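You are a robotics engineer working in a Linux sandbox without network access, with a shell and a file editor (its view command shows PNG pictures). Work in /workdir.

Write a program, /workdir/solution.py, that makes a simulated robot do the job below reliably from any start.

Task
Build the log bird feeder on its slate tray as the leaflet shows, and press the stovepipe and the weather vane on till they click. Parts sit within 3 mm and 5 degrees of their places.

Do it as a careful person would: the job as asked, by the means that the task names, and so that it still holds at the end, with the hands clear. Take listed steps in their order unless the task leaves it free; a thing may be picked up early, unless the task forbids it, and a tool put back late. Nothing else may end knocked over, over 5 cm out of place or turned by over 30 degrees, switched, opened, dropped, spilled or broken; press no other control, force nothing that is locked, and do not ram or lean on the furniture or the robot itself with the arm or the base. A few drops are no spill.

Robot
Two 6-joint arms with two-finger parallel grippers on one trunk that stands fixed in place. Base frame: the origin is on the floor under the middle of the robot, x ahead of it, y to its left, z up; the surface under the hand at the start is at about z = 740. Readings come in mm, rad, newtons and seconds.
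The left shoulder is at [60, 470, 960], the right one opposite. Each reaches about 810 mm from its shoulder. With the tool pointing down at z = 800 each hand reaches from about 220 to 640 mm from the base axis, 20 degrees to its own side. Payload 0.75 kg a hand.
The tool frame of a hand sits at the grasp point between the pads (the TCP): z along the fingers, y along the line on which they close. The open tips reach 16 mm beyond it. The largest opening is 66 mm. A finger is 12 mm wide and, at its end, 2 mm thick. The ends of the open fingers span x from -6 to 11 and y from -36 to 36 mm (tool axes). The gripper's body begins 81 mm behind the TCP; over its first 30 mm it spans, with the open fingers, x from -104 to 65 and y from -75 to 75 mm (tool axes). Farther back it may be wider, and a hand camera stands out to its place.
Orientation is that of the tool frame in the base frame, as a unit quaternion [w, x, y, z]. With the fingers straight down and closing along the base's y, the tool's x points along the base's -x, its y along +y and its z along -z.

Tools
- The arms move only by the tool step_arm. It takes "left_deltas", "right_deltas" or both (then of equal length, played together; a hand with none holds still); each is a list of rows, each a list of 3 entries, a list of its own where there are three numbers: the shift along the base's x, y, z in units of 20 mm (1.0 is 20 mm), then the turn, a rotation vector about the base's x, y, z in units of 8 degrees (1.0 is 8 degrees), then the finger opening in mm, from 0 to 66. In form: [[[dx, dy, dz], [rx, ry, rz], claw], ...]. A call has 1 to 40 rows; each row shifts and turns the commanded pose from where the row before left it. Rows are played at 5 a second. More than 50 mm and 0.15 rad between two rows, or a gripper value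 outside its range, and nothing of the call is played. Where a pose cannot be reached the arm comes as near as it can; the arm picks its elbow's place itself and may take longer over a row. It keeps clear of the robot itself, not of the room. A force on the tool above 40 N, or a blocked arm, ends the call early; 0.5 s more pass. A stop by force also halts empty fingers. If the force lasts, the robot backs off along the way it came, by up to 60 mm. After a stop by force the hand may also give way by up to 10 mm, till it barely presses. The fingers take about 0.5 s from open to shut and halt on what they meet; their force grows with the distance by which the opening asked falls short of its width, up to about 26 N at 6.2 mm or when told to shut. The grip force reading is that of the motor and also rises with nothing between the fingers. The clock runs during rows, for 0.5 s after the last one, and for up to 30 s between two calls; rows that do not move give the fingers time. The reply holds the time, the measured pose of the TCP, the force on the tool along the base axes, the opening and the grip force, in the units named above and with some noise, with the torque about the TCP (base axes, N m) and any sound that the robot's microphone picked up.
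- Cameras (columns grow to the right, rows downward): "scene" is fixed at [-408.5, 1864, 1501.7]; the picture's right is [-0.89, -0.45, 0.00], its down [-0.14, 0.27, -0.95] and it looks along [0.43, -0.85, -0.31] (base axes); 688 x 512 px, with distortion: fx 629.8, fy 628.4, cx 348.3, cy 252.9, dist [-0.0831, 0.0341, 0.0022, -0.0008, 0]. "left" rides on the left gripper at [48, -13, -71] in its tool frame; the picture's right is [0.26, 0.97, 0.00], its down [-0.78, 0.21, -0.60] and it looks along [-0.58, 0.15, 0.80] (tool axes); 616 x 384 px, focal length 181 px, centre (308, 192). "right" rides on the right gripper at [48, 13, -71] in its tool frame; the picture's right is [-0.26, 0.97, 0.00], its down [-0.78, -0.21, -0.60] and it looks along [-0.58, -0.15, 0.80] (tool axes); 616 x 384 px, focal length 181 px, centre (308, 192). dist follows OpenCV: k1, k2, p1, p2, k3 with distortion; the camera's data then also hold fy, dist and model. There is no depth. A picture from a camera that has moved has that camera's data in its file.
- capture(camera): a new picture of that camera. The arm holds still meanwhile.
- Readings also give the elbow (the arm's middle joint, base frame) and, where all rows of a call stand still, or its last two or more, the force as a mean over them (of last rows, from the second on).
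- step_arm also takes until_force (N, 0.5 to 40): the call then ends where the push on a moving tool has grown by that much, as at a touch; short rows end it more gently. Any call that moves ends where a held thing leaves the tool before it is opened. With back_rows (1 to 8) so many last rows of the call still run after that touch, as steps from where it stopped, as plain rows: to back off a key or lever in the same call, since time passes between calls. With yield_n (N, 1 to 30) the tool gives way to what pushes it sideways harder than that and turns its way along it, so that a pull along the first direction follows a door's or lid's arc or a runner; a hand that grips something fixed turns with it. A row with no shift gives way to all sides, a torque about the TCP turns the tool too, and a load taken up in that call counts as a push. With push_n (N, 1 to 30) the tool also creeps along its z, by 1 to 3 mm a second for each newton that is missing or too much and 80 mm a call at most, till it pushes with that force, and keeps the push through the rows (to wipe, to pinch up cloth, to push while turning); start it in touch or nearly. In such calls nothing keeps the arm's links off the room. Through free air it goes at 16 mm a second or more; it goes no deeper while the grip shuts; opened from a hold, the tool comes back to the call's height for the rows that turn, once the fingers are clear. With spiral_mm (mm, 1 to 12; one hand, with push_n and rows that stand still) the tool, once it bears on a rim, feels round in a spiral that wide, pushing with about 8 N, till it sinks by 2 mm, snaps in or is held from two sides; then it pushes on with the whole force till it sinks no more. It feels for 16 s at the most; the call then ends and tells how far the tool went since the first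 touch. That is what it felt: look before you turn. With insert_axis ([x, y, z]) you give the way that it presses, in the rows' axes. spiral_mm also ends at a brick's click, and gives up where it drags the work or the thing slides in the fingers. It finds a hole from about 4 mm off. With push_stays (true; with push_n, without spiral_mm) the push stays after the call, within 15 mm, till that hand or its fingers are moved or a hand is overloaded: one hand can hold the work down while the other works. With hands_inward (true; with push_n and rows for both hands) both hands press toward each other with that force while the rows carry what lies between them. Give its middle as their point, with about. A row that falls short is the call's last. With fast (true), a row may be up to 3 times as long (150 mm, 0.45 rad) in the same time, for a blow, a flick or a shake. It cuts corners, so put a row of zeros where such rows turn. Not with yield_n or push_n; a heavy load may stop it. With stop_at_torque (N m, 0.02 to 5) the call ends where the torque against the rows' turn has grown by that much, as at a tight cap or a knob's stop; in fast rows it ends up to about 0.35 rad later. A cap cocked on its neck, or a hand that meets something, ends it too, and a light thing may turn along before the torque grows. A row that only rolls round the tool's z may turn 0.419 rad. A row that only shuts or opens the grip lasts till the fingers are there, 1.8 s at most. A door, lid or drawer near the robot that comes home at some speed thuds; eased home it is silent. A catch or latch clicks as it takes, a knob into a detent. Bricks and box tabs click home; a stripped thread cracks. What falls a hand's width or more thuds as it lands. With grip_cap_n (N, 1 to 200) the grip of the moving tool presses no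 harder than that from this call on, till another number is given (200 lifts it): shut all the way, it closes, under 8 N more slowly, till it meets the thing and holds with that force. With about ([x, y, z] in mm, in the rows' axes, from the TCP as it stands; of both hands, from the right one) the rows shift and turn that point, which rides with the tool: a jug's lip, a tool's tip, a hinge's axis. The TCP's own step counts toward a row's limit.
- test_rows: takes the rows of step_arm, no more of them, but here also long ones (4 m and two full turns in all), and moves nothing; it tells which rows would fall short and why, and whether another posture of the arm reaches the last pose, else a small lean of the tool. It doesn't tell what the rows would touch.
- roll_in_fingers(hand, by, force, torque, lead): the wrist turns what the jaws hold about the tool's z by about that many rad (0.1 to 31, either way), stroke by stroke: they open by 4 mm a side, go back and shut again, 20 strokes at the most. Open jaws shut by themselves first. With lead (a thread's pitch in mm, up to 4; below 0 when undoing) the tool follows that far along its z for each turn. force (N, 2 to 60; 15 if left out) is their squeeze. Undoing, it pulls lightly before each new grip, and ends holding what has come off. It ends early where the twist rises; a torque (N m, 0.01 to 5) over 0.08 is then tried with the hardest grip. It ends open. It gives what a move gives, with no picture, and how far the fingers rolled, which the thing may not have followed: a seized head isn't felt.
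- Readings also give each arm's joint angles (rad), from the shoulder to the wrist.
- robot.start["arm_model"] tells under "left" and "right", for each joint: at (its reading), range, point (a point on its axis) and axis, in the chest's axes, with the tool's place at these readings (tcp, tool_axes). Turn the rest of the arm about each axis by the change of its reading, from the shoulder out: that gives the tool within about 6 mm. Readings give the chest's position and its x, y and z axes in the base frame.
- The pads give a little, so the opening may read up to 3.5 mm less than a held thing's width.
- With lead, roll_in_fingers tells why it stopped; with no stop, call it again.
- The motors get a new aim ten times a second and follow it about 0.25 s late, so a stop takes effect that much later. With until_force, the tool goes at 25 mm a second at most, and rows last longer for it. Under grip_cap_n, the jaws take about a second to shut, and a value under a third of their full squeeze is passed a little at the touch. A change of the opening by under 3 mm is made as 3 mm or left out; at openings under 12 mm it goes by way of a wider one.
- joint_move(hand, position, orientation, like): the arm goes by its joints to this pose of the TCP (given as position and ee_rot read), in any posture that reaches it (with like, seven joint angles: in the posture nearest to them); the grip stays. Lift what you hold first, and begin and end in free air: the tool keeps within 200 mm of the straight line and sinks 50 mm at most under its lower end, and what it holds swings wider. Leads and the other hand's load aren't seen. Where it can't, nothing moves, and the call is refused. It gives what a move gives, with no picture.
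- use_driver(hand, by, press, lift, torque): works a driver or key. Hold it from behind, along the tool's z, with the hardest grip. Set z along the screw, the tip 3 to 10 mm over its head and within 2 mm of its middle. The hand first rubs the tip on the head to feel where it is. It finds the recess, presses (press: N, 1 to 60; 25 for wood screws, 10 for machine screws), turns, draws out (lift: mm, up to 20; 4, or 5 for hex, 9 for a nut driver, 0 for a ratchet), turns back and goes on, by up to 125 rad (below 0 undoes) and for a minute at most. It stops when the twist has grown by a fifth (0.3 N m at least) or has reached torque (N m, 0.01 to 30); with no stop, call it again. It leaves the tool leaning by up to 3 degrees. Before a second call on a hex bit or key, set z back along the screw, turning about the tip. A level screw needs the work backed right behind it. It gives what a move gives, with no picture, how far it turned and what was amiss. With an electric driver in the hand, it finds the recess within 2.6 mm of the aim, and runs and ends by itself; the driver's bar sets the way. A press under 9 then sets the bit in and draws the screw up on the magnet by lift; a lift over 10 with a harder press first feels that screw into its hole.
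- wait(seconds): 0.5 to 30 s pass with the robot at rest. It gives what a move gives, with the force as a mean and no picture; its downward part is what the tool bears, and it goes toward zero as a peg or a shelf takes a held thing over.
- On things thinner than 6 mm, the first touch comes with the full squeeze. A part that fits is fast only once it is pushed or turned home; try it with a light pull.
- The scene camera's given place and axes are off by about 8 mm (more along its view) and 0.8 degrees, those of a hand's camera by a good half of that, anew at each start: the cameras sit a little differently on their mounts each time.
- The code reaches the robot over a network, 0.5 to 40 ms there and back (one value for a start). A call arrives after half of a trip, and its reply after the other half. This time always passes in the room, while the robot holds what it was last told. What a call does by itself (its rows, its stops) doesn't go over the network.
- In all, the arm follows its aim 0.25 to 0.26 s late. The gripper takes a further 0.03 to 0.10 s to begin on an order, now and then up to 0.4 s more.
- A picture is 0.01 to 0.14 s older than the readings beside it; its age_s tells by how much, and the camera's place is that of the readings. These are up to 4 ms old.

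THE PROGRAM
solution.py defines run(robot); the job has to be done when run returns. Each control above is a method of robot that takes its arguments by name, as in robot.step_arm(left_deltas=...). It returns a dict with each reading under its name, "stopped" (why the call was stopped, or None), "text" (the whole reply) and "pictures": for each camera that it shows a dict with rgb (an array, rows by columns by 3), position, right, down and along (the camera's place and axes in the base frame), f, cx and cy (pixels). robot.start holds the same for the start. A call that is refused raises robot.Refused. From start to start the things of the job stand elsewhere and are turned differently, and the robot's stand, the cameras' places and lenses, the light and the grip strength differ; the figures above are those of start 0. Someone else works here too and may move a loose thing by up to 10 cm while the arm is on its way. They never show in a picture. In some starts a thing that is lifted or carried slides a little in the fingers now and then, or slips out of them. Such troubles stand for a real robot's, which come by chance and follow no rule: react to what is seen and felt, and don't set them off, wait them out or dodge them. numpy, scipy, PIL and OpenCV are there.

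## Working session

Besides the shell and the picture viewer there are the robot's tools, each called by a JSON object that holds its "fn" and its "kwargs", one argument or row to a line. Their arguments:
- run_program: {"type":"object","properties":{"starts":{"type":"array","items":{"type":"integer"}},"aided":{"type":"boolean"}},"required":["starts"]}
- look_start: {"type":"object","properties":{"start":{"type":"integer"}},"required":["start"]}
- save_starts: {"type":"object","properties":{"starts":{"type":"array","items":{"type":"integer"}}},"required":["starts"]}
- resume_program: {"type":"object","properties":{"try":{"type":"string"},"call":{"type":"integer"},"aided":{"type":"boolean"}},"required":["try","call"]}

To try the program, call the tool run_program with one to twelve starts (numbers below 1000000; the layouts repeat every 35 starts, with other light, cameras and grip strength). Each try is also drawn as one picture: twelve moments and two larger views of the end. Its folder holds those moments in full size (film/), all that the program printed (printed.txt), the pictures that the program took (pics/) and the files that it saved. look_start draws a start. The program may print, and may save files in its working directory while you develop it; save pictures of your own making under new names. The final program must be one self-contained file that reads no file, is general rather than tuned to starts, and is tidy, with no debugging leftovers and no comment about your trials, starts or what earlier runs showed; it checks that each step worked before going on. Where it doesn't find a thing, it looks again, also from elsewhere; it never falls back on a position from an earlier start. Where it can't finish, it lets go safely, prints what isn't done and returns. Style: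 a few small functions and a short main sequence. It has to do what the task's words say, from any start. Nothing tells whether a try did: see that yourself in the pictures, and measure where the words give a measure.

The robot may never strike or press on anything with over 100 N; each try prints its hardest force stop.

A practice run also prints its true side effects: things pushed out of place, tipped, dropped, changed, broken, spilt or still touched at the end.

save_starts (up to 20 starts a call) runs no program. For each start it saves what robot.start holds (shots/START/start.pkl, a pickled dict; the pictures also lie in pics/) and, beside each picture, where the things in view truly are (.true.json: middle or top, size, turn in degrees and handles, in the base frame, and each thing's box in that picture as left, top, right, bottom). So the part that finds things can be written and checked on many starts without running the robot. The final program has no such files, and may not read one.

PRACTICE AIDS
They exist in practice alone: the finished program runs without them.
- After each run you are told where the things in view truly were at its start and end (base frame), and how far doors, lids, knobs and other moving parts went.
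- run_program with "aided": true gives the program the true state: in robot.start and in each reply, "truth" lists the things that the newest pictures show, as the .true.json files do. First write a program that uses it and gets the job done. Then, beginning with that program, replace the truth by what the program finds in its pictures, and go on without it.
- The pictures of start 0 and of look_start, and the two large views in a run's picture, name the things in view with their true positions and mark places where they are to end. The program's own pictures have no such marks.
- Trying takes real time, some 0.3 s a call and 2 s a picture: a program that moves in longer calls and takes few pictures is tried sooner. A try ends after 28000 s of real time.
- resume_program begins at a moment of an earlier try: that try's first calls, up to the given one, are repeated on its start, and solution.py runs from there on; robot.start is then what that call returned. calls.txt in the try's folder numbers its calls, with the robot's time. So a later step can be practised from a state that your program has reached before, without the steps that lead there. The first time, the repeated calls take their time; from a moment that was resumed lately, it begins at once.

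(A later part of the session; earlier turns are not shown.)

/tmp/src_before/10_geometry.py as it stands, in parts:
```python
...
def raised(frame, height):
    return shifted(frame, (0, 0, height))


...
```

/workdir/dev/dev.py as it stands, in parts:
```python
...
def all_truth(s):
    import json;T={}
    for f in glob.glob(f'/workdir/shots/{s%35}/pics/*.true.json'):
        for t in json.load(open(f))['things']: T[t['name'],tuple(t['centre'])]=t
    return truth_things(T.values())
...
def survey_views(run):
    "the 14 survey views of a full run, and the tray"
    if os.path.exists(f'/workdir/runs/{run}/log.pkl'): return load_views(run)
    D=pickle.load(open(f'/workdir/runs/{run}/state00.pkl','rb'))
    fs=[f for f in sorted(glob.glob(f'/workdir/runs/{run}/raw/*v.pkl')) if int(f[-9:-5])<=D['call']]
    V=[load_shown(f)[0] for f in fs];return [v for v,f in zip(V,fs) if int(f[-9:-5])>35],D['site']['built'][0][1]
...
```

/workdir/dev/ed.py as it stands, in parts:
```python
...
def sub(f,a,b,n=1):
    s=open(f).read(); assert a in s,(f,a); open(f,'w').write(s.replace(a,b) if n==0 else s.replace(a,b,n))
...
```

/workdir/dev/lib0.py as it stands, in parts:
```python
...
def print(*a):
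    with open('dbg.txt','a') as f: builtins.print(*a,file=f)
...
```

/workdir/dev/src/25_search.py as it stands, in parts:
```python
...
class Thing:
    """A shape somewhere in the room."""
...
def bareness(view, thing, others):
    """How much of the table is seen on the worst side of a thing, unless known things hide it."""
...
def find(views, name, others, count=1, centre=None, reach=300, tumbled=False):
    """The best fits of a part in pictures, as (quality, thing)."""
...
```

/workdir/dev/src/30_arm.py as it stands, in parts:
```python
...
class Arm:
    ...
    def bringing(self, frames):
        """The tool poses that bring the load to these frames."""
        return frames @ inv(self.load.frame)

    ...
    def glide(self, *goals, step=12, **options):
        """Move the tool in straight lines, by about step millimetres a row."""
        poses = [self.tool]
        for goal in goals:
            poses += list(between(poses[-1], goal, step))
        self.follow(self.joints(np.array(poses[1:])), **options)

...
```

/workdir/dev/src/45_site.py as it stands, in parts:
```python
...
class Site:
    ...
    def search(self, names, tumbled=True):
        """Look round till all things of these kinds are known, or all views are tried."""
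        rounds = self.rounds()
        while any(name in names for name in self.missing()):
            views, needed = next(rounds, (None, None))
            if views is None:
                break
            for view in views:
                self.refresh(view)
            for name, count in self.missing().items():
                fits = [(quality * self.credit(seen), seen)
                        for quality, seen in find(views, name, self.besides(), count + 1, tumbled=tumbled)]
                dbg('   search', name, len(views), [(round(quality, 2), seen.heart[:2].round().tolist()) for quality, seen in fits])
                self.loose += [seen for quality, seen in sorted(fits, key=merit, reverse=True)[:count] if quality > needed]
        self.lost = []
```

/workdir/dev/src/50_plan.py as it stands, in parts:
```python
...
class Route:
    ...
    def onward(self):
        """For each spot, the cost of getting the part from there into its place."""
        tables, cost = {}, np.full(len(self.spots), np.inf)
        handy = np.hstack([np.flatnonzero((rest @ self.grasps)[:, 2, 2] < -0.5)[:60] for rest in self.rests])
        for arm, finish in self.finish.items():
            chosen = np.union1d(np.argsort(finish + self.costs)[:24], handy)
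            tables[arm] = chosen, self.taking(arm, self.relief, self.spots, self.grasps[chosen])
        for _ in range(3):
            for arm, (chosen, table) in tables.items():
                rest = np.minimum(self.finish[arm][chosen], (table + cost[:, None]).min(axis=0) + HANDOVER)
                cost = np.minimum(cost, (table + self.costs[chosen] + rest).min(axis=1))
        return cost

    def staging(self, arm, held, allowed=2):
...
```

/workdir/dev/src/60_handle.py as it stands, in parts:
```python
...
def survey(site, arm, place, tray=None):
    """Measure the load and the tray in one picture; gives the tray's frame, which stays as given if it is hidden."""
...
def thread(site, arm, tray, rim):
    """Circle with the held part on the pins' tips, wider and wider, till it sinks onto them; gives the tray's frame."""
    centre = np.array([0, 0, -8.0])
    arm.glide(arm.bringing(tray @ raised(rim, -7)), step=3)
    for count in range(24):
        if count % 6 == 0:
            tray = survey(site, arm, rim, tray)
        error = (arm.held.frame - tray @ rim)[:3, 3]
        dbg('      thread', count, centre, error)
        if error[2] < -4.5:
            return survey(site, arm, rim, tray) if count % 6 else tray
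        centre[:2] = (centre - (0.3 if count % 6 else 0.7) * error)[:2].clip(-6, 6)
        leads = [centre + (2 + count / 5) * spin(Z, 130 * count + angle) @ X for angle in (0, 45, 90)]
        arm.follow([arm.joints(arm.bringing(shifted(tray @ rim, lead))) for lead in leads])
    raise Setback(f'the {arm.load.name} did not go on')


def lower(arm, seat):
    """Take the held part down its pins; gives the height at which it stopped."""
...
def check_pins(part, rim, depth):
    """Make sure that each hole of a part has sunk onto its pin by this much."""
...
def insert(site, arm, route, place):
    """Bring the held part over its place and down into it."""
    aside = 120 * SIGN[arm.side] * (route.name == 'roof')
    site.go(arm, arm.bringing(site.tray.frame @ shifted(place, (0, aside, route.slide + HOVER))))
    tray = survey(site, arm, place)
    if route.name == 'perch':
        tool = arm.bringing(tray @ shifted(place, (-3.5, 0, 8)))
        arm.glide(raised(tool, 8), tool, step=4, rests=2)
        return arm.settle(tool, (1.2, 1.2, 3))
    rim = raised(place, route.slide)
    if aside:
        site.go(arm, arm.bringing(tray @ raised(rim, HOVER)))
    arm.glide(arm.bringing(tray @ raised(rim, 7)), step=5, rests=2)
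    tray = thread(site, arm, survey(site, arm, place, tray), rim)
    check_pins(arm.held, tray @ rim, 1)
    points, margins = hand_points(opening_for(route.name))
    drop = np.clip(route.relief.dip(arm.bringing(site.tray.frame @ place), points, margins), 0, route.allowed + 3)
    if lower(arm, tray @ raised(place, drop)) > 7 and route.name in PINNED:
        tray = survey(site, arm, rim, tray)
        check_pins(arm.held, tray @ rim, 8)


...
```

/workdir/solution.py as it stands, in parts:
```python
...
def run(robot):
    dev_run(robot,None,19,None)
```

View /tmp/a.png

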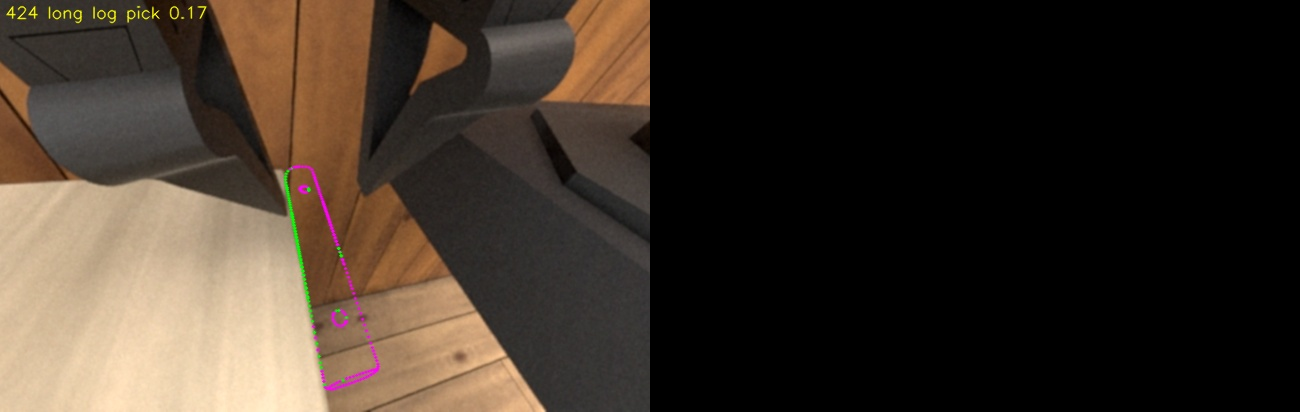

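```bash
cd /workdir; cat dev/t_find.py; cat dev/dev.py | head -80; ls runs/038_start29 | head -40
```

```text
import sys; sys.path.insert(0,'/workdir/dev')
from dev import *
from multiprocessing import Pool
def one(run):
    V,tray=survey_views(run);known=[Thing('tray',tray)];s=int(run.split('start')[1]);T=all_truth(s);t0=time.time();out=[]
    for name,n in KIT.items():
        R=find(V,name,known,n+1);known+=[t for q,t in R[:n]]
        for k,(q,t) in enumerate(R):
            d=min([norm(G[:2,3]-t.frame[:2,3]) for nn,G in T if nn==name]+[99])
            if 'log' in name and k<4: continue
            out.append((name[:4]+':' if k==(4 if 'log' in name else 0) else '|' if k==n else '')+f"{q*100:.0f}"+('' if d<12 else f"<{d:.0f}>" if d<25 else f"@{t.heart[0]:.0f},{t.heart[1]:.0f}" if name in('perch','pipe','vane') else '?' if name in ('long log','short log') else ''))
    pickle.dump([(t.name,t.frame) for t in known],open(f'/workdir/dev/layout{s%35}.pkl','wb'))
    return f"{run[4:]} {round(time.time()-t0)}s "+' '.join(out)
if __name__=='__main__':
    with Pool(2) as p: print('\n'.join(p.map(one,sys.argv[1:])))
import pickle,sys,glob,time,builtins,os
for _f in sorted(glob.glob('/workdir/dev/src/*.py')): exec(compile(open(_f).read(),_f,'exec'))
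np.set_printoptions(precision=2,suppress=True,linewidth=220)
LOG=[]
COUNT=[0];SHOWN=[0]
def _s(x):
    if isinstance(x,np.ndarray): return '['+' '.join('%.1f'%v for v in x.ravel())+']'
    if isinstance(x,(float,np.floating)): return '%.2f'%x
    if isinstance(x,(list,tuple)): return '('+' '.join(map(_s,x))+')'
    return str(x)
def dbg(*a):
    with open('dbg.txt','a') as f: builtins.print(*map(_s,a),file=f)
def show(text,view,things,others=()):
    if not os.path.exists('dbg.txt') or os.getcwd()=='/workdir': return
    os.makedirs('shown',exist_ok=True);SHOWN[0]+=1;tag=f'{COUNT[0]:04d}_{text.split()[0]}'
    cv2.imwrite(f'shown/{tag}.jpg',draw(view,things,others,s=1.25,roi=(48,0,568,330),text=f'{COUNT[0]} {things[-1].name if things else ""} {text}'))
    pickle.dump(dict(pic=view.picture_file,camera=view.camera,white=view.white,hand=view.hand_args,things=[(t.name,t.frame) for t in things],others=[(t.name,t.frame) for t in others]),open(f'shown/{tag}.pkl','wb'))
class Counting:
    def __init__(s,robot): s.r=robot;s.start=robot.start;s.Refused=robot.Refused
    def __getattr__(s,k):
        f=getattr(s.r,k)
        def g(**kw):
            COUNT[0]+=1;r=f(**kw)
            odd=[f'{k}={v}' for k,v in r.items() if not k.startswith(('left_','right_','chest','stops so far','stopped in')) and k not in('time','text','pictures','truth','taken') and 'joints allow' not in k and v is not None]
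            if odd: dbg('      [%d]'%COUNT[0],' '.join(odd)[:300])
            if k=='capture':
                p=r['pictures'][kw['camera']];os.makedirs('raw',exist_ok=True);s.last=os.path.abspath(f'raw/{COUNT[0]:04d}.pkl');pickle.dump(p,open(s.last,'wb'))
            return r
        return g
_look=Arm.look
def _look2(self):
    v=_look(self);v.picture_file=self.robot.last;v.hand_args=(self.gap,self.mount)
    pickle.dump(dict(pic=v.picture_file,camera=v.camera,white=v.white,hand=v.hand_args,side=self.side,read=self.read,things=[],others=[]),open(v.picture_file[:-4]+'v.pkl','wb'));return v
Arm.look=_look2
def load_shown(path):
    D=pickle.load(open(path,'rb'));gap,mount=D['hand']
    v=View(pickle.load(open(D['pic'],'rb')),D['camera'],D['white'],[(Shape(finger_solids(gap,0,1)+finger_solids(gap,1,5)),inv(mount))])
    return v,[Thing(*t) for t in D['things']],[Thing(*t) for t in D['others']]
def save_state(site,k):
    T=lambda L:[(t.name,t.frame) for t in L]
    pickle.dump(dict(call=COUNT[0],k=k,arms=[{a:b for a,b in vars(A).items() if a not in('robot','reply','load','load_','picture')}|{'load_':A.load and (A.load.name,A.load.frame)} for A in site.arms],site={a:T(b) if a in('built','loose','lost') else b for a,b in vars(site).items() if a!='arms'}),open(f'state{k:02d}.pkl','wb'))
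def load_state(robot,path):
    D=pickle.load(open(path,'rb'));COUNT[0]=D['call'];arms=[]
    for d in D['arms']:
        A=Arm.__new__(Arm);vars(A).update(d);A.robot=robot;A.clicked=False;A.knocks=0;A.load=Thing(*d['load_']) if d.get('load_') else None;arms.append(A)
    site=Site(arms,np.eye(4))
    for a,b in D['site'].items(): setattr(site,a,[Thing(*t) for t in b] if a in('built','loose','lost') else b)
    return site,D['k']
def dev_run(robot,state=None,upto=19,hook=None):
    robot=Counting(robot);t0=time.time();c0=time.process_time()
    site,k0=load_state(robot,state) if state else (get_ready(robot),0)
    try:
        if hook:
            save_state(site,k0);exec(open(os.path.dirname(__file__)+'/hooks.py').read(),globals());globals()[hook](site)
        for k,step in list(enumerate(leaflet_steps()))[k0:upto]:
            save_state(site,k);dbg('STEP',k,step[0],'call',COUNT[0],'t',round(time.time()-t0),'cpu',round(time.process_time()-c0))
            install(site)
        save_state(site,upto);dbg('END call',COUNT[0],'t',round(time.time()-t0),'cpu',round(time.process_time()-c0))
    except (Failure,Setback,robot.Refused) as e: dbg('FAILURE',e);print('FAILURE',e)
    if upto==19 and len(site.built)==20:
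        for A in site.arms:
            v=site.look_at(A,moved(site.tray.frame,np.array([0,0,160.])),product((220,260,300),(0,),(35,20),(0,20,-20)))
            if v is not None and (tray:=site.sight(v,(0,0,160),[])) is not None:
                F=site.feeder(tray)
                for j in (-3,-2,-1):
                    O=[t for t in F if t is not F[j]];q,seen=measure(v,F[j],O);dbg('  final',seen.name,q,misfit(seen.frame,F[j].frame))
                show('final',v,[seen],O)
    withdraw(site)
def draw(view,things,others=(),s=2,roi=(108,0,508,260),gain=1.5,text=''):
    im=cv2.resize(np.clip(view.rgb[...,::-1]*gain,0,255).astype(np.uint8),None,fx=s,fy=s,interpolation=cv2.INTER_CUBIC)
    if things:
      points,normals,inner,outer,weight,*_=visible_edges(view,things,others,3.0)
      px=view.pixels(points)
      if len(px):
        off,st=edge_strengths(view,px,normals,inner,outer,2)
        good=((st>0.12)&(abs(off)<1.2)).any(1)
        for p,g in zip(px,good): cv2.circle(im,tuple(((p+.5)*s*16-8).astype(int)),14,(0,255,0) if g else (255,0,255),-1,cv2.LINE_AA,4)
    im=np.ascontiguousarray(im[int(roi[1]*s):int(roi[3]*s),int(roi[0]*s):int(roi[2]*s)][::-1,::-1]);cv2.putText(im,text,(5,18),0,.55,(0,255,255),1,cv2.LINE_AA);return im
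def sheet(ims,cols,path='/tmp/a.png'):
    ims=list(ims)
calls.txt
dbg.txt
film
film.png
pics
printed.txt
raw
shown
solution.py
state00.pkl
state01.pkl
state02.pkl
state03.pkl
state04.pkl
state05.pkl
state06.pkl
state07.pkl
state08.pkl
state09.pkl
state10.pkl
state11.pkl
state12.pkl
state13.pkl
state14.pkl
state15.pkl
state16.pkl
state17.pkl
state18.pkl
state19.pkl
trace.pkl
```

```bash
cd /workdir; sed -n 80,120p dev/dev.py; cat > dev/t_bare.py <<'E'
import sys; sys.path.insert(0,'/workdir/dev')
from dev import *
from multiprocessing import Pool
def one(run):
    V,tray=survey_views(run);known=[Thing('tray',tray)];s=int(run.split('start')[1]);T=all_truth(s);out=[]
    for name,n in KIT.items():
        R=find(V,name,known,n+2)
        if 'log' in name:
          for k,(q,t) in enumerate(R):
            d=min([norm(G[:2,3]-t.frame[:2,3]) for nn,G in T if nn==name]+[99])
            v=min(V,key=lambda v:norm(v.camera[:3,3]-t.heart))
            b=bareness(v,t,known)
            if d>25 or q<0.75 or b<0.5: out.append(f"{name[0]}{'T' if d<25 else 'F'} {q:.2f}/{b:.2f}")
        known+=[t for q,t in R[:n]]
    return f"{run[4:]} "+' | '.join(out)
if __name__=='__main__':
    with Pool(2) as p: print('\n'.join(p.map(one,sys.argv[1:])))
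E
cd runs; OMP_NUM_THREADS=1 timeout 550 python ../dev/t_bare.py 038_* 037_*
```

```text
    ims=list(ims)
    while len(ims)%cols: ims.append(ims[0]*0)
    cv2.imwrite(path,np.vstack([np.hstack(ims[i:i+cols]) for i in range(0,len(ims),cols)]))
def white_of(p):
    v=View(p,camera_pose(p),None);px=np.stack(np.meshgrid(np.arange(0,616,3),np.arange(0,135,3)),-1)
    P=v.on_level(px,740);m=(P[...,0]>290)&(P[...,0]<600)&(abs(P[...,1])<450)
    c=v.colours(px)[m];ch=np.log(c[:,0]+4)-np.log(c[:,2]+4)
    k=(abs(ch-0.28)<0.2)&(c[:,1]>np.percentile(c[:,1],40))
    return np.median(c[k],0)
def diff(a,b):
    "a relative to b, world axes"
    return np.r_[a[:3,3]-b[:3,3],np.degrees(turn_vector(a[:3,:3]@b[:3,:3].T))]
def rel(a,b):
    d=inv(b)@a;return np.r_[d[:3,3],np.degrees(turn_vector(d[:3,:3]))]
def truth_things(T):
    return [(t['name'].replace('birch ',''),pose(t['centre'][:2]+[746 if 'perch' in t['name'] else 752],spin(Z,t['yaw']))) for t in T if 'roof' not in t['name']]
def all_truth(s):
    import json;T={}
    for f in glob.glob(f'/workdir/shots/{s%35}/pics/*.true.json'):
        for t in json.load(open(f))['things']: T[t['name'],tuple(t['centre'])]=t
    return truth_things(T.values())
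def load_views(run,survey=True):
    D=pickle.load(open(f'/workdir/runs/{run}/log.pkl','rb'));V=[]
    for l in D['log']:
        if survey is not None and bool(l.get('survey'))!=survey: continue
        off,mount,white=D['arms'][l['side']]
        fingers=Shape(finger_solids(l['gap'],0,1)+finger_solids(l['gap'],1,5))
        V.append(View(l['pic'],forward(l['side'],l['read']+off)@mount,white,[(fingers,inv(mount))]))
    return V,D['tray']
def survey_views(run):
    "the 14 survey views of a full run, and the tray"
    if os.path.exists(f'/workdir/runs/{run}/log.pkl'): return load_views(run)
    D=pickle.load(open(f'/workdir/runs/{run}/state00.pkl','rb'))
    fs=[f for f in sorted(glob.glob(f'/workdir/runs/{run}/raw/*v.pkl')) if int(f[-9:-5])<=D['call']]
    V=[load_shown(f)[0] for f in fs];return [v for v,f in zip(V,fs) if int(f[-9:-5])>35],D['site']['built'][0][1]
_play=Arm.play
TRACE=[]
def _play2(self,*a,**k):
    try: _play(self,*a,**k)
    finally:
        r=self.reply;TRACE.append(dict(call=COUNT[0],side=self.side,aim=self.aim.copy(),read=self.read.copy(),wrench=np.r_[r[self.side+'_force'],r[self.side+'_ft_torque']],gap=self.gap))
start18 lF 0.42/1.00 | lF 0.42/0.86 | sF 0.41/0.67 | sF 0.33/0.30
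start19 lF 0.53/1.00 | lF 0.46/1.00 | sF 0.44/1.00 | sF 0.41/0.90
start22 lF 0.39/1.00 | lF 0.29/1.00 | sF 0.43/0.92 | sF 0.41/1.00
start23 lF 0.42/1.00 | lF 0.39/0.87 | sF 1.08/1.00 | sF 0.40/1.00 | sF 0.31/0.85
start24 lF 0.48/0.53 | lF 0.46/0.33 | sF 0.41/1.00 | sF 0.36/1.00
start25 lF 0.54/1.00 | lF 0.48/0.73 | sF 0.33/0.89 | sF 0.33/0.11
start27 lF 0.61/0.75 | lF 0.42/0.79 | sF 0.61/0.58 | sF 0.46/0.95
start29 lT 0.89/0.20 | lF 0.52/0.53 | lT 0.47/1.00 | lF 0.42/1.00 | sF 0.74/1.00 | sF 0.58/0.23
start1 lF 0.50/0.77 | lF 0.47/1.00 | sF 0.48/0.78 | sF 0.48/0.95
start10 lF 0.27/1.00 | lF 0.26/1.00 | sF 0.36/0.98 | sF 0.29/1.00
start12 lF 0.50/0.81 | lF 0.41/0.80 | sT 1.03/0.48 | sF 0.53/0.85 | sF 0.43/0.87
start14 lF 0.48/1.00 | lF 0.37/1.00 | sF 0.37/0.60 | sF 0.33/1.00
start17 lF 0.48/1.00 | lF 0.47/1.00 | sF 0.46/0.96 | sF 0.33/1.00
start20 lF 0.40/1.00 | lF 0.35/0.86 | sF 0.41/0.76 | sF 0.39/0.93
start26 lF 0.43/1.00 | lF 0.25/1.00 | sF 0.32/0.92 | sF 0.28/0.95
start33 lT 0.74/1.00 | lF 0.50/1.00 | lF 0.49/1.00 | sF 0.44/0.88 | sF 0.32/1.00
```

```bash
cd /workdir/dev; cat ed.py; cat > e_.py <<'E'
from ed import *
sub('45_site', """                self.loose += [seen for quality, seen in sorted(fits, key=merit, reverse=True)[:count] if quality > needed]""",
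"""                bar = needed + 0.2 * ('log' in name and not tumbled)
                self.loose += [seen for quality, seen in sorted(fits, key=merit, reverse=True)[:count] if quality > bar]""")
sub('60_handle', """    arm.glide(arm.bringing(tray @ raised(rim, -7)), step=3)
""", """    arm.glide(*(arm.bringing(tray @ raised(rim, height)) for height in (7, -7)), step=3)
""")
sub('60_handle', """            return survey(site, arm, rim, tray) if count % 6 else tray
""", """            return survey(site, arm, rim, tray) if count % 6 else tray
        if count > 5 and norm(error[:2]) > 11:
            break
""")
sub('60_handle', """    if lower(arm, tray @ raised(place, drop)) > 7 and route.name in PINNED:
        tray = survey(site, arm, rim, tray)
        check_pins(arm.held, tray @ rim, 8)
""", """    for _ in range(3):
        if lower(arm, tray @ raised(place, drop)) < 7 or route.name in PRESSED:
            break
        tray = survey(site, arm, rim, tray)
        check_pins(arm.held, tray @ rim, 8)
""")
E
python e_.py; cat src/50_plan.py
```

```text
import os
os.chdir('/workdir/dev/src')
def sub(f,a,b,n=1):
    s=open(f).read(); assert a in s,(f,a); open(f,'w').write(s.replace(a,b) if n==0 else s.replace(a,b,n))
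def cut(f,a,b,new):
    s=open(f).read(); i=s.index(a); j=s.index(b,i) if b else len(s); open(f,'w').write(s[:i]+new+s[j:])
# ---------------------------------------------------------------- choosing grasps and routes

WIDTH = {'perch': 12, 'long log': 23.6, 'short log': 23.6, 'red gable': 11.8, 'green gable': 11.8, 'roof': 24, 'pipe': 18,
         'vane': 16}
PITCHES = 0, 12, -12, 22, -22, 30, -30, 37, -37, 43, -43, 49, -49
SLANTS = [side * pitch for pitch in (36, 42, 52, 60, 70, 85, 100, 115, 130, 138) for side in (1, -1)]
HOVER, HANDOVER, EMPTY = 22, 4.0, 5


def opening_for(name):
    return round(WIDTH[name] + 12)


def pinch(point, yaw, roll, pitch, beyond):
    """The tool pose that pinches a point of a part, with the fingertips somewhat beyond it."""
    rotation = spin(Z, yaw) @ spin(X, roll) @ spin(Y, pitch) @ DOWNWARD
    return pose(point - rotation @ (TIPS - beyond * Z), rotation)


def roomy(points):
    """Whether points in the tool's frame keep their distance from the camera and the gripper's body."""
    return norm(points - (48, 0, -71), axis=1).min() > 38 and points[:, 2].min() > -66


def socket_grasps(name):
    """Pinches of the pipe's or the vane's socket, each with its cost."""
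    for yaw, skew, roll, pitch in product((0, 180), (0, 16, -16, 30, -30, 40, -40), (0, 20, -20, 35, -35), SLANTS):
        cost = abs(skew) / 20 + abs(roll) / 5 + (abs(pitch) - 35) / 15 + 6 * (abs(pitch) < 50)
        yield pinch((0, 0, 11), yaw + skew + 90 * (name == 'vane'), roll, pitch, 5.5 - abs(skew) / 16), cost
    for yaw, skew, pitch in product((0, 180) * (name == 'vane'), (0, 16, -16), PITCHES):
        yield pinch((0, 0, 10.5), yaw + skew, 0, pitch, 5), abs(skew) / 40 + (pitch / 45) ** 2


def beam_grasps(name):
    """Pinches across a long part, each with its cost; the last ones serve to set a fallen part upright."""
    height, beyond = {'perch': (-2, 2), 'roof': (-10, 3)}.get(name, (42, 10) if 'gable' in name else (-3, 4))
    spans, skews, rolls = (0, 10, -10), (0,) if name == 'roof' else (0, 15, -15), (0, 10, -10)
    if 'log' in name or name == 'perch':
        spans, skews = spans + (20, -20, 50, -50), skews + (28, -28)
        rolls = (0, 12, -12, 24, -24) + (36, -36) * (name == 'perch')
    for span, yaw, skew, roll, pitch in product(spans, (0, 180), skews, rolls, PITCHES):
        cost = abs(span) / 12 + abs(skew) / 5 + abs(roll) / 6 + (pitch / 45) ** 2
        if cost < 9.5 or 'log' not in name:
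            yield pinch((span, 0, height + abs(roll) / 10), yaw + skew, roll, pitch, beyond), cost
    for yaw, pitch in product((0, 180), (0, 12, -12, 22, -22, 37, -37, 43, -43, 49, -49, 55, -55)):
        for span, roll, beyond in product((0, 12, -12, 50, -50) * ('log' in name), (0, 45, -45, 90, -90), (4, -1)):
            yield pinch((span, 0, 0), yaw, roll, pitch, beyond), 5.7 - abs(pitch) / 200 + abs(span) / 25 - beyond / 5
        for slant in (pitch, pitch + 95, pitch - 95) * ('gable' in name):
            yield pinch((0, 0, 26), yaw + 90, 0, slant, 4), 4.5 + abs(slant) / 200


@cache
def grasps(name):
    """The tool poses in a part's frame that hold it, and how much each is to be avoided."""
    options = [(tool, cost) for tool, cost in (socket_grasps if name in PRESSED else beam_grasps)(name)
               if roomy(moved(inv(tool), SHAPES[name].filling))]
    return tuple(np.array(column) for column in zip(*sorted(options, key=itemgetter(1))))


def pressings(name):
    """The tool poses in a part's frame in which the fingertips bear on it from above, on either side of its axis."""
    height, yaws = (40, range(0, 360, 20)) if name == 'pipe' else (17.7, (0, 180))
    return np.array([pinch((0, 0, height), yaw, 0, pitch, 0) @ pose((4 * np.sign(pitch), 0, 0))
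                     for pitch, yaw in product(PITCHES, yaws)])


def likenesses(name, place):
    """The poses in which a part looks the same as in its place."""
    yaws = range(0, 360, 15) if name == 'pipe' else (0, 180) if name in REVERSIBLE else (0,)
    rolls = (0, 12, -12, 24, -24, 36, -36) if name == 'perch' else (0,)
    return np.array([place @ pose(rotation=spin(Z, yaw) @ spin(X, roll)) for yaw, roll in product(yaws, rolls)])


def standoff(tools):
    """Where the hand stops for a last look before it takes a part."""
    return raised(tools @ pose((0, 0, -45)), 15)


def effort(arm, relief, opening, tools, approaches, allowed=2.0):
    """How awkward it is to bring the hand to each pose from its approach; infinite where it cannot be done."""
    cost = np.where(tools[..., 2, 2] < -0.3, 3 * np.maximum(arm.strain(tools), arm.strain(approaches)), np.inf)
    possible, (points, margins) = np.isfinite(cost), hand_points(opening)
    tight, wide = (relief.dip(tools[possible], points, margins + more).clip(0) for more in (0, 1))
    tight = np.maximum(tight, relief.dip(approaches[possible], points, margins))
    cost[possible] += np.where(tight > allowed, np.inf, 0.15 * tight + 0.05 * wide.clip(0, 25))
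    return cost


class Route:
    """The ways of getting a kind of part into its place, at once or by way of free spots on the table."""

    def __init__(self, site, name, place, slide, relief):
        self.site, self.name, self.slide, self.relief = site, name, slide, relief
        self.places = likenesses(name, place)
        self.allowed = 16 if 'log' in name and slide > 40 else 2
        self.grasps, self.costs = grasps(name)
        self.rests = [resting(name, way) for way in RESTS[name] + [spin(Y, 90), spin(Y, -90)] * ('log' in name)]

    def placing(self, arm, held, leeway=0):
        """The effort of placing, for each likeness of the place and each of these grasps."""
        tools = self.site.tray.frame @ self.places[:, None] @ held
        return effort(arm, self.relief, opening_for(self.name), tools, raised(tools, self.slide + HOVER), self.allowed + leeway)

    def taking(self, arm, relief, frames, held, allowed=2):
        tools = frames[..., None, :, :] @ held
        return effort(arm, relief, opening_for(self.name), tools, standoff(tools), allowed)

    @cached_property
    def finish(self):
        """For each arm and grasp, the cost of placing with it; crooked grasps will not do."""
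        result, square = {}, self.costs < 4
        for arm in self.site.arms:
            result[arm] = np.full(len(self.costs), np.inf)
            result[arm][square] = self.placing(arm, self.grasps[square]).min(axis=0) + self.costs[square]
        return result

    @cached_property
    def spots(self):
        """Free places on the table where the part could be set down."""
        random, middle = np.random.default_rng([len(self.site.built), self.site.attempt]), self.site.tray.frame[1, 3]
        draws = random.uniform((270, middle - 400, 0, 1 - len(self.rests)), (650, middle + 400, 360, len(self.rests)), (8000, 4))
        spots = np.array([pose((x, y, 0), spin(Z, yaw)) @ self.rests[max(int(way), 0)] for x, y, yaw, way in draws])
        return spots[self.relief.free(spots, self.name)][:600]

    @cached_property
    def onward(self):
        """For each spot, the cost of getting the part from there into its place."""
        tables, cost = {}, np.full(len(self.spots), np.inf)
        handy = np.hstack([np.flatnonzero((rest @ self.grasps)[:, 2, 2] < -0.5)[:60] for rest in self.rests])
        for arm, finish in self.finish.items():
            chosen = np.union1d(np.argsort(finish + self.costs)[:24], handy)
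            tables[arm] = chosen, self.taking(arm, self.relief, self.spots, self.grasps[chosen])
        for _ in range(3):
            for arm, (chosen, table) in tables.items():
                rest = np.minimum(self.finish[arm][chosen], (table + cost[:, None]).min(axis=0) + HANDOVER)
                cost = np.minimum(cost, (table + self.costs[chosen] + rest).min(axis=1))
        return cost

    def staging(self, arm, held, allowed=2):
        """The cost of going on by way of each spot, for each of these grasps; a part that stands tall may fall."""
        tallness = (self.spots[:, 2, 3] - self.rests[0][2, 3]).clip(0) / 8
        return self.taking(arm, self.relief, self.spots, held, allowed) + (self.onward.clip(0, 100) + tallness)[:, None] + HANDOVER

    def start(self, parts, direct=True, ignored=()):
        """The best first move with one of the parts, as (part, arm, grasp), or None."""
        picks = {}
        for part in parts:
            relief = Relief(self.site.besides(part, *ignored))
            picks.update({(part, arm): self.taking(arm, relief, part.frame, self.grasps) + self.costs for arm in self.site.arms})
        totals = {key: costs + (self.finish[key[1]] if direct else np.inf) for key, costs in picks.items()}
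        if min(total.min() for total in totals.values()) > HANDOVER + 3:
            for key in sorted(picks, key=lambda key: picks[key].min())[:4]:
                chosen = np.argsort(picks[key])[:40]
                staged = picks[key][chosen] + self.staging(key[1], self.grasps[chosen]).min(axis=0)
                totals[key][chosen] = np.minimum(totals[key][chosen], staged)
        best = min(totals, key=lambda key: totals[key].min())
        dbg('  start', self.name, best[0].heart, best[1].side, 'cost %.1f' % totals[best].min(), 'grasp %.1f' % self.costs[totals[best].argmin()], 'direct' if np.isclose(totals[best].min(), (picks[best] + self.finish[best[1]])[totals[best].argmin()]) else 'staged')
        return (*best, self.grasps[totals[best].argmin()]) if totals[best].min() < 100 else None

    def place(self, arm):
        """The pose on the tray in which the held part can go into its place, or None."""
        costs = self.placing(arm, inv(arm.load.frame)[None], leeway=3)[:, 0]
        askew = abs(arm.load.frame[1, 1]) < 0.85 or abs(moved(inv(arm.load.frame), TIPS)[0]) > 32
        return None if askew and self.name in PINNED or np.isinf(costs.min()) else self.places[costs.argmin()]

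    def spot(self, arm, apart):
        """The best spot to set the held part down on, perhaps well apart from the other things, or None."""
        hearts = np.array([thing.heart for thing in self.site.besides()])
        crowding = 0.2 * apart * (160 - norm(self.spots[:, None, :2, 3] - hearts[:, :2], axis=2).min(axis=1)).clip(0)
        for allowed in (2, 12, 60):
            costs = self.staging(arm, inv(arm.load.frame)[None], allowed)[:, 0] + crowding
            if costs.min() < (100 if allowed == 2 else np.inf):
                return self.spots[costs.argmin()]
        return None


def route_for(site, name, *gone):
    """The route of a part: to the next place if its kind is due, else to the last place of its kind."""
    steps = STEPS[len(site.built) - 1:]
    index = 0 if steps[0][0] == name else max(index for index, step in enumerate(steps) if step[0] == name)
    coming = [Thing(kind, site.tray.frame @ place) for kind, place, _ in steps[:index]]
    return Route(site, *steps[index], Relief(site.besides(*gone) + coming))


def misplaced(site, part):
    """Whether a loose part lies on the tray, or where the growing feeder will make it hard to take."""
    if part.name == 'leaflet' or norm((part.heart - site.tray.heart)[:2]) > 260:
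        return False
    last = max(index for index, step in enumerate(STEPS) if step[0] == part.name)
    feeder = [Thing(kind, site.tray.frame @ place) for kind, place, _ in STEPS[:last]]
    fixed, (held, costs) = [thing for thing in site.besides() if thing.name in ('tray', 'leaflet')], grasps(part.name)
    tools = part.frame @ held
    now, later = (min((effort(arm, relief, opening_for(part.name), tools, standoff(tools)) + costs).min() for arm in site.arms)
                  for relief in (Relief(fixed + site.built), Relief(fixed + feeder)))
    return site.tray.holds(part.heart, 8) or later >= max(now + 3, 9)


def hindrances(site, parts):
    """The loose things that are in the way of the hand that would take one of the parts, the worst first."""
    others = [thing for thing in site.loose if thing.name != 'leaflet' and thing not in parts]
    if not (move := route_for(site, parts[0].name).start(parts, ignored=others)):
        return []
    tool = move[0].frame @ move[2]
    tools, (points, margins) = np.array([tool, standoff(tool)]), hand_points(opening_for(parts[0].name))
    return sorted(others, key=lambda other: -Relief([other]).dip(tools, points, margins).max())[:3]


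def tow(site, log):
    """How to steer a log nearer by one of its notches, as (arm, tool pose in its frame, shift), or None."""
    relief, options = Relief(site.besides(log)), []
    leans = np.array([pinch((0, 0, 0), *angles, 0) for angles in product(range(0, 360, 10), range(-45, 46, 10), PITCHES)])
    for arm, end in product(site.arms, (1, -1)):
        ahead = end * spin(Z, heading(log.frame)) @ X
        notch = log.heart + (log.shape.high[0] - 22) * ahead + 9 * Z
        tools = shifted(leans, notch)
        costs = effort(arm, relief, 0, tools, standoff(tools)) + 3 * leans[:, 2, 2]
        tools, costs = tools[np.argsort(costs)[:40]], np.sort(costs)[:40]
        for swerve, length in product((0, 18, -18, 35, -35), (40, 70, 100)):
            shift = length * spin(Z, swerve) @ ahead
            before, after = norm(np.array([notch, notch + shift]) - shoulder(arm.side), axis=1)
            trailing = pose(notch + shift, spin(Z, swerve * length / 150)) @ pose(-notch) @ log.frame
            if after < before - 10 and relief.free(between(log.frame, trailing, 35), log.name).all():
                way = np.array([shifted(tools, share * shift) for share in (0.25, 0.5, 0.75, 1)])
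                totals = costs + effort(arm, relief, 0, way, raised(way, 50)).max(axis=0) + after / 10
                options.append((totals.min(), arm, inv(log.frame) @ tools[totals.argmin()], shift))
    best = min(options, key=merit, default=(np.inf,))
    return best[1:] if np.isfinite(best[0]) else NoneTraceback (most recent call last):
  File "/workdir/dev/e_.py", line 2, in <module>
    sub('45_site', """                self.loose += [seen for quality, seen in sorted(fits, key=merit, reverse=True)[:count] if quality > needed]""",
    ~~~^^^^^^^^^^^^^^^^^^^^^^^^^^^^^^^^^^^^^^^^^^^^^^^^^^^^^^^^^^^^^^^^^^^^^^^^^^^^^^^^^^^^^^^^^^^^^^^^^^^^^^^^^^^^^^^^^^^^^^^^^^^^^^^^^^^^^^^^^^^^^^
    """                bar = needed + 0.2 * ('log' in name and not tumbled)
    ^^^^^^^^^^^^^^^^^^^^^^^^^^^^^^^^^^^^^^^^^^^^^^^^^^^^^^^^^^^^^^^^^^^^^^^
                    self.loose += [seen for quality, seen in sorted(fits, key=merit, reverse=True)[:count] if quality > bar]""")
                    ^^^^^^^^^^^^^^^^^^^^^^^^^^^^^^^^^^^^^^^^^^^^^^^^^^^^^^^^^^^^^^^^^^^^^^^^^^^^^^^^^^^^^^^^^^^^^^^^^^^^^^^^^^^^
  File "/workdir/dev/ed.py", line 4, in sub
    s=open(f).read(); assert a in s,(f,a); open(f,'w').write(s.replace(a,b) if n==0 else s.replace(a,b,n))
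      ~~~~^^^
FileNotFoundError: [Errno 2] No such file or directory: '45_site'
```

```bash
cd /workdir/dev; sed -i "s/'45_site'/'45_site.py'/; s/'60_handle'/'60_handle.py'/" e_.py; python e_.py; cd ..; python dev/build.py dev; cat dev/build.py
```

```text
"""python dev/build.py final | dev [state] [upto]"""
import sys,glob,re
if sys.argv[1]=='final':
    parts=[open(f).read().strip('\n') for f in sorted(glob.glob('/workdir/dev/src/*.py'))]
    s='\n\n\n'.join(parts)+'\n'
    s=''.join(l for l in s.splitlines(True) if not re.match(r'\s*(dbg|show)\(',l))
    assert 'dbg' not in s and 'show(' not in s
    compile(s,'solution.py','exec')
    open('/workdir/solution.py','w').write(s);print(len(s.splitlines()),'lines; longest',max(map(len,s.splitlines())))
else:
    import shutil,os,time
    snap='/workdir/dev/snap/%d'%time.time();os.makedirs(snap)
    shutil.copytree('/workdir/dev/src',snap+'/src');open(snap+'/dev.py','w').write(open('/workdir/dev/dev.py').read().replace('/workdir/dev/src',snap+'/src'))
    shutil.copy('/workdir/dev/hooks.py',snap)
    state=sys.argv[2] if len(sys.argv)>2 and sys.argv[2]!='-' else None
    upto=int(sys.argv[3]) if len(sys.argv)>3 else 19
    open('/workdir/solution.py','w').write(f"import sys\nsys.path.insert(0,{snap!r})\nfrom dev import *\ndef run(robot):\n    dev_run(robot,{state!r},{upto},{sys.argv[4] if len(sys.argv)>4 else None!r})\n")
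```

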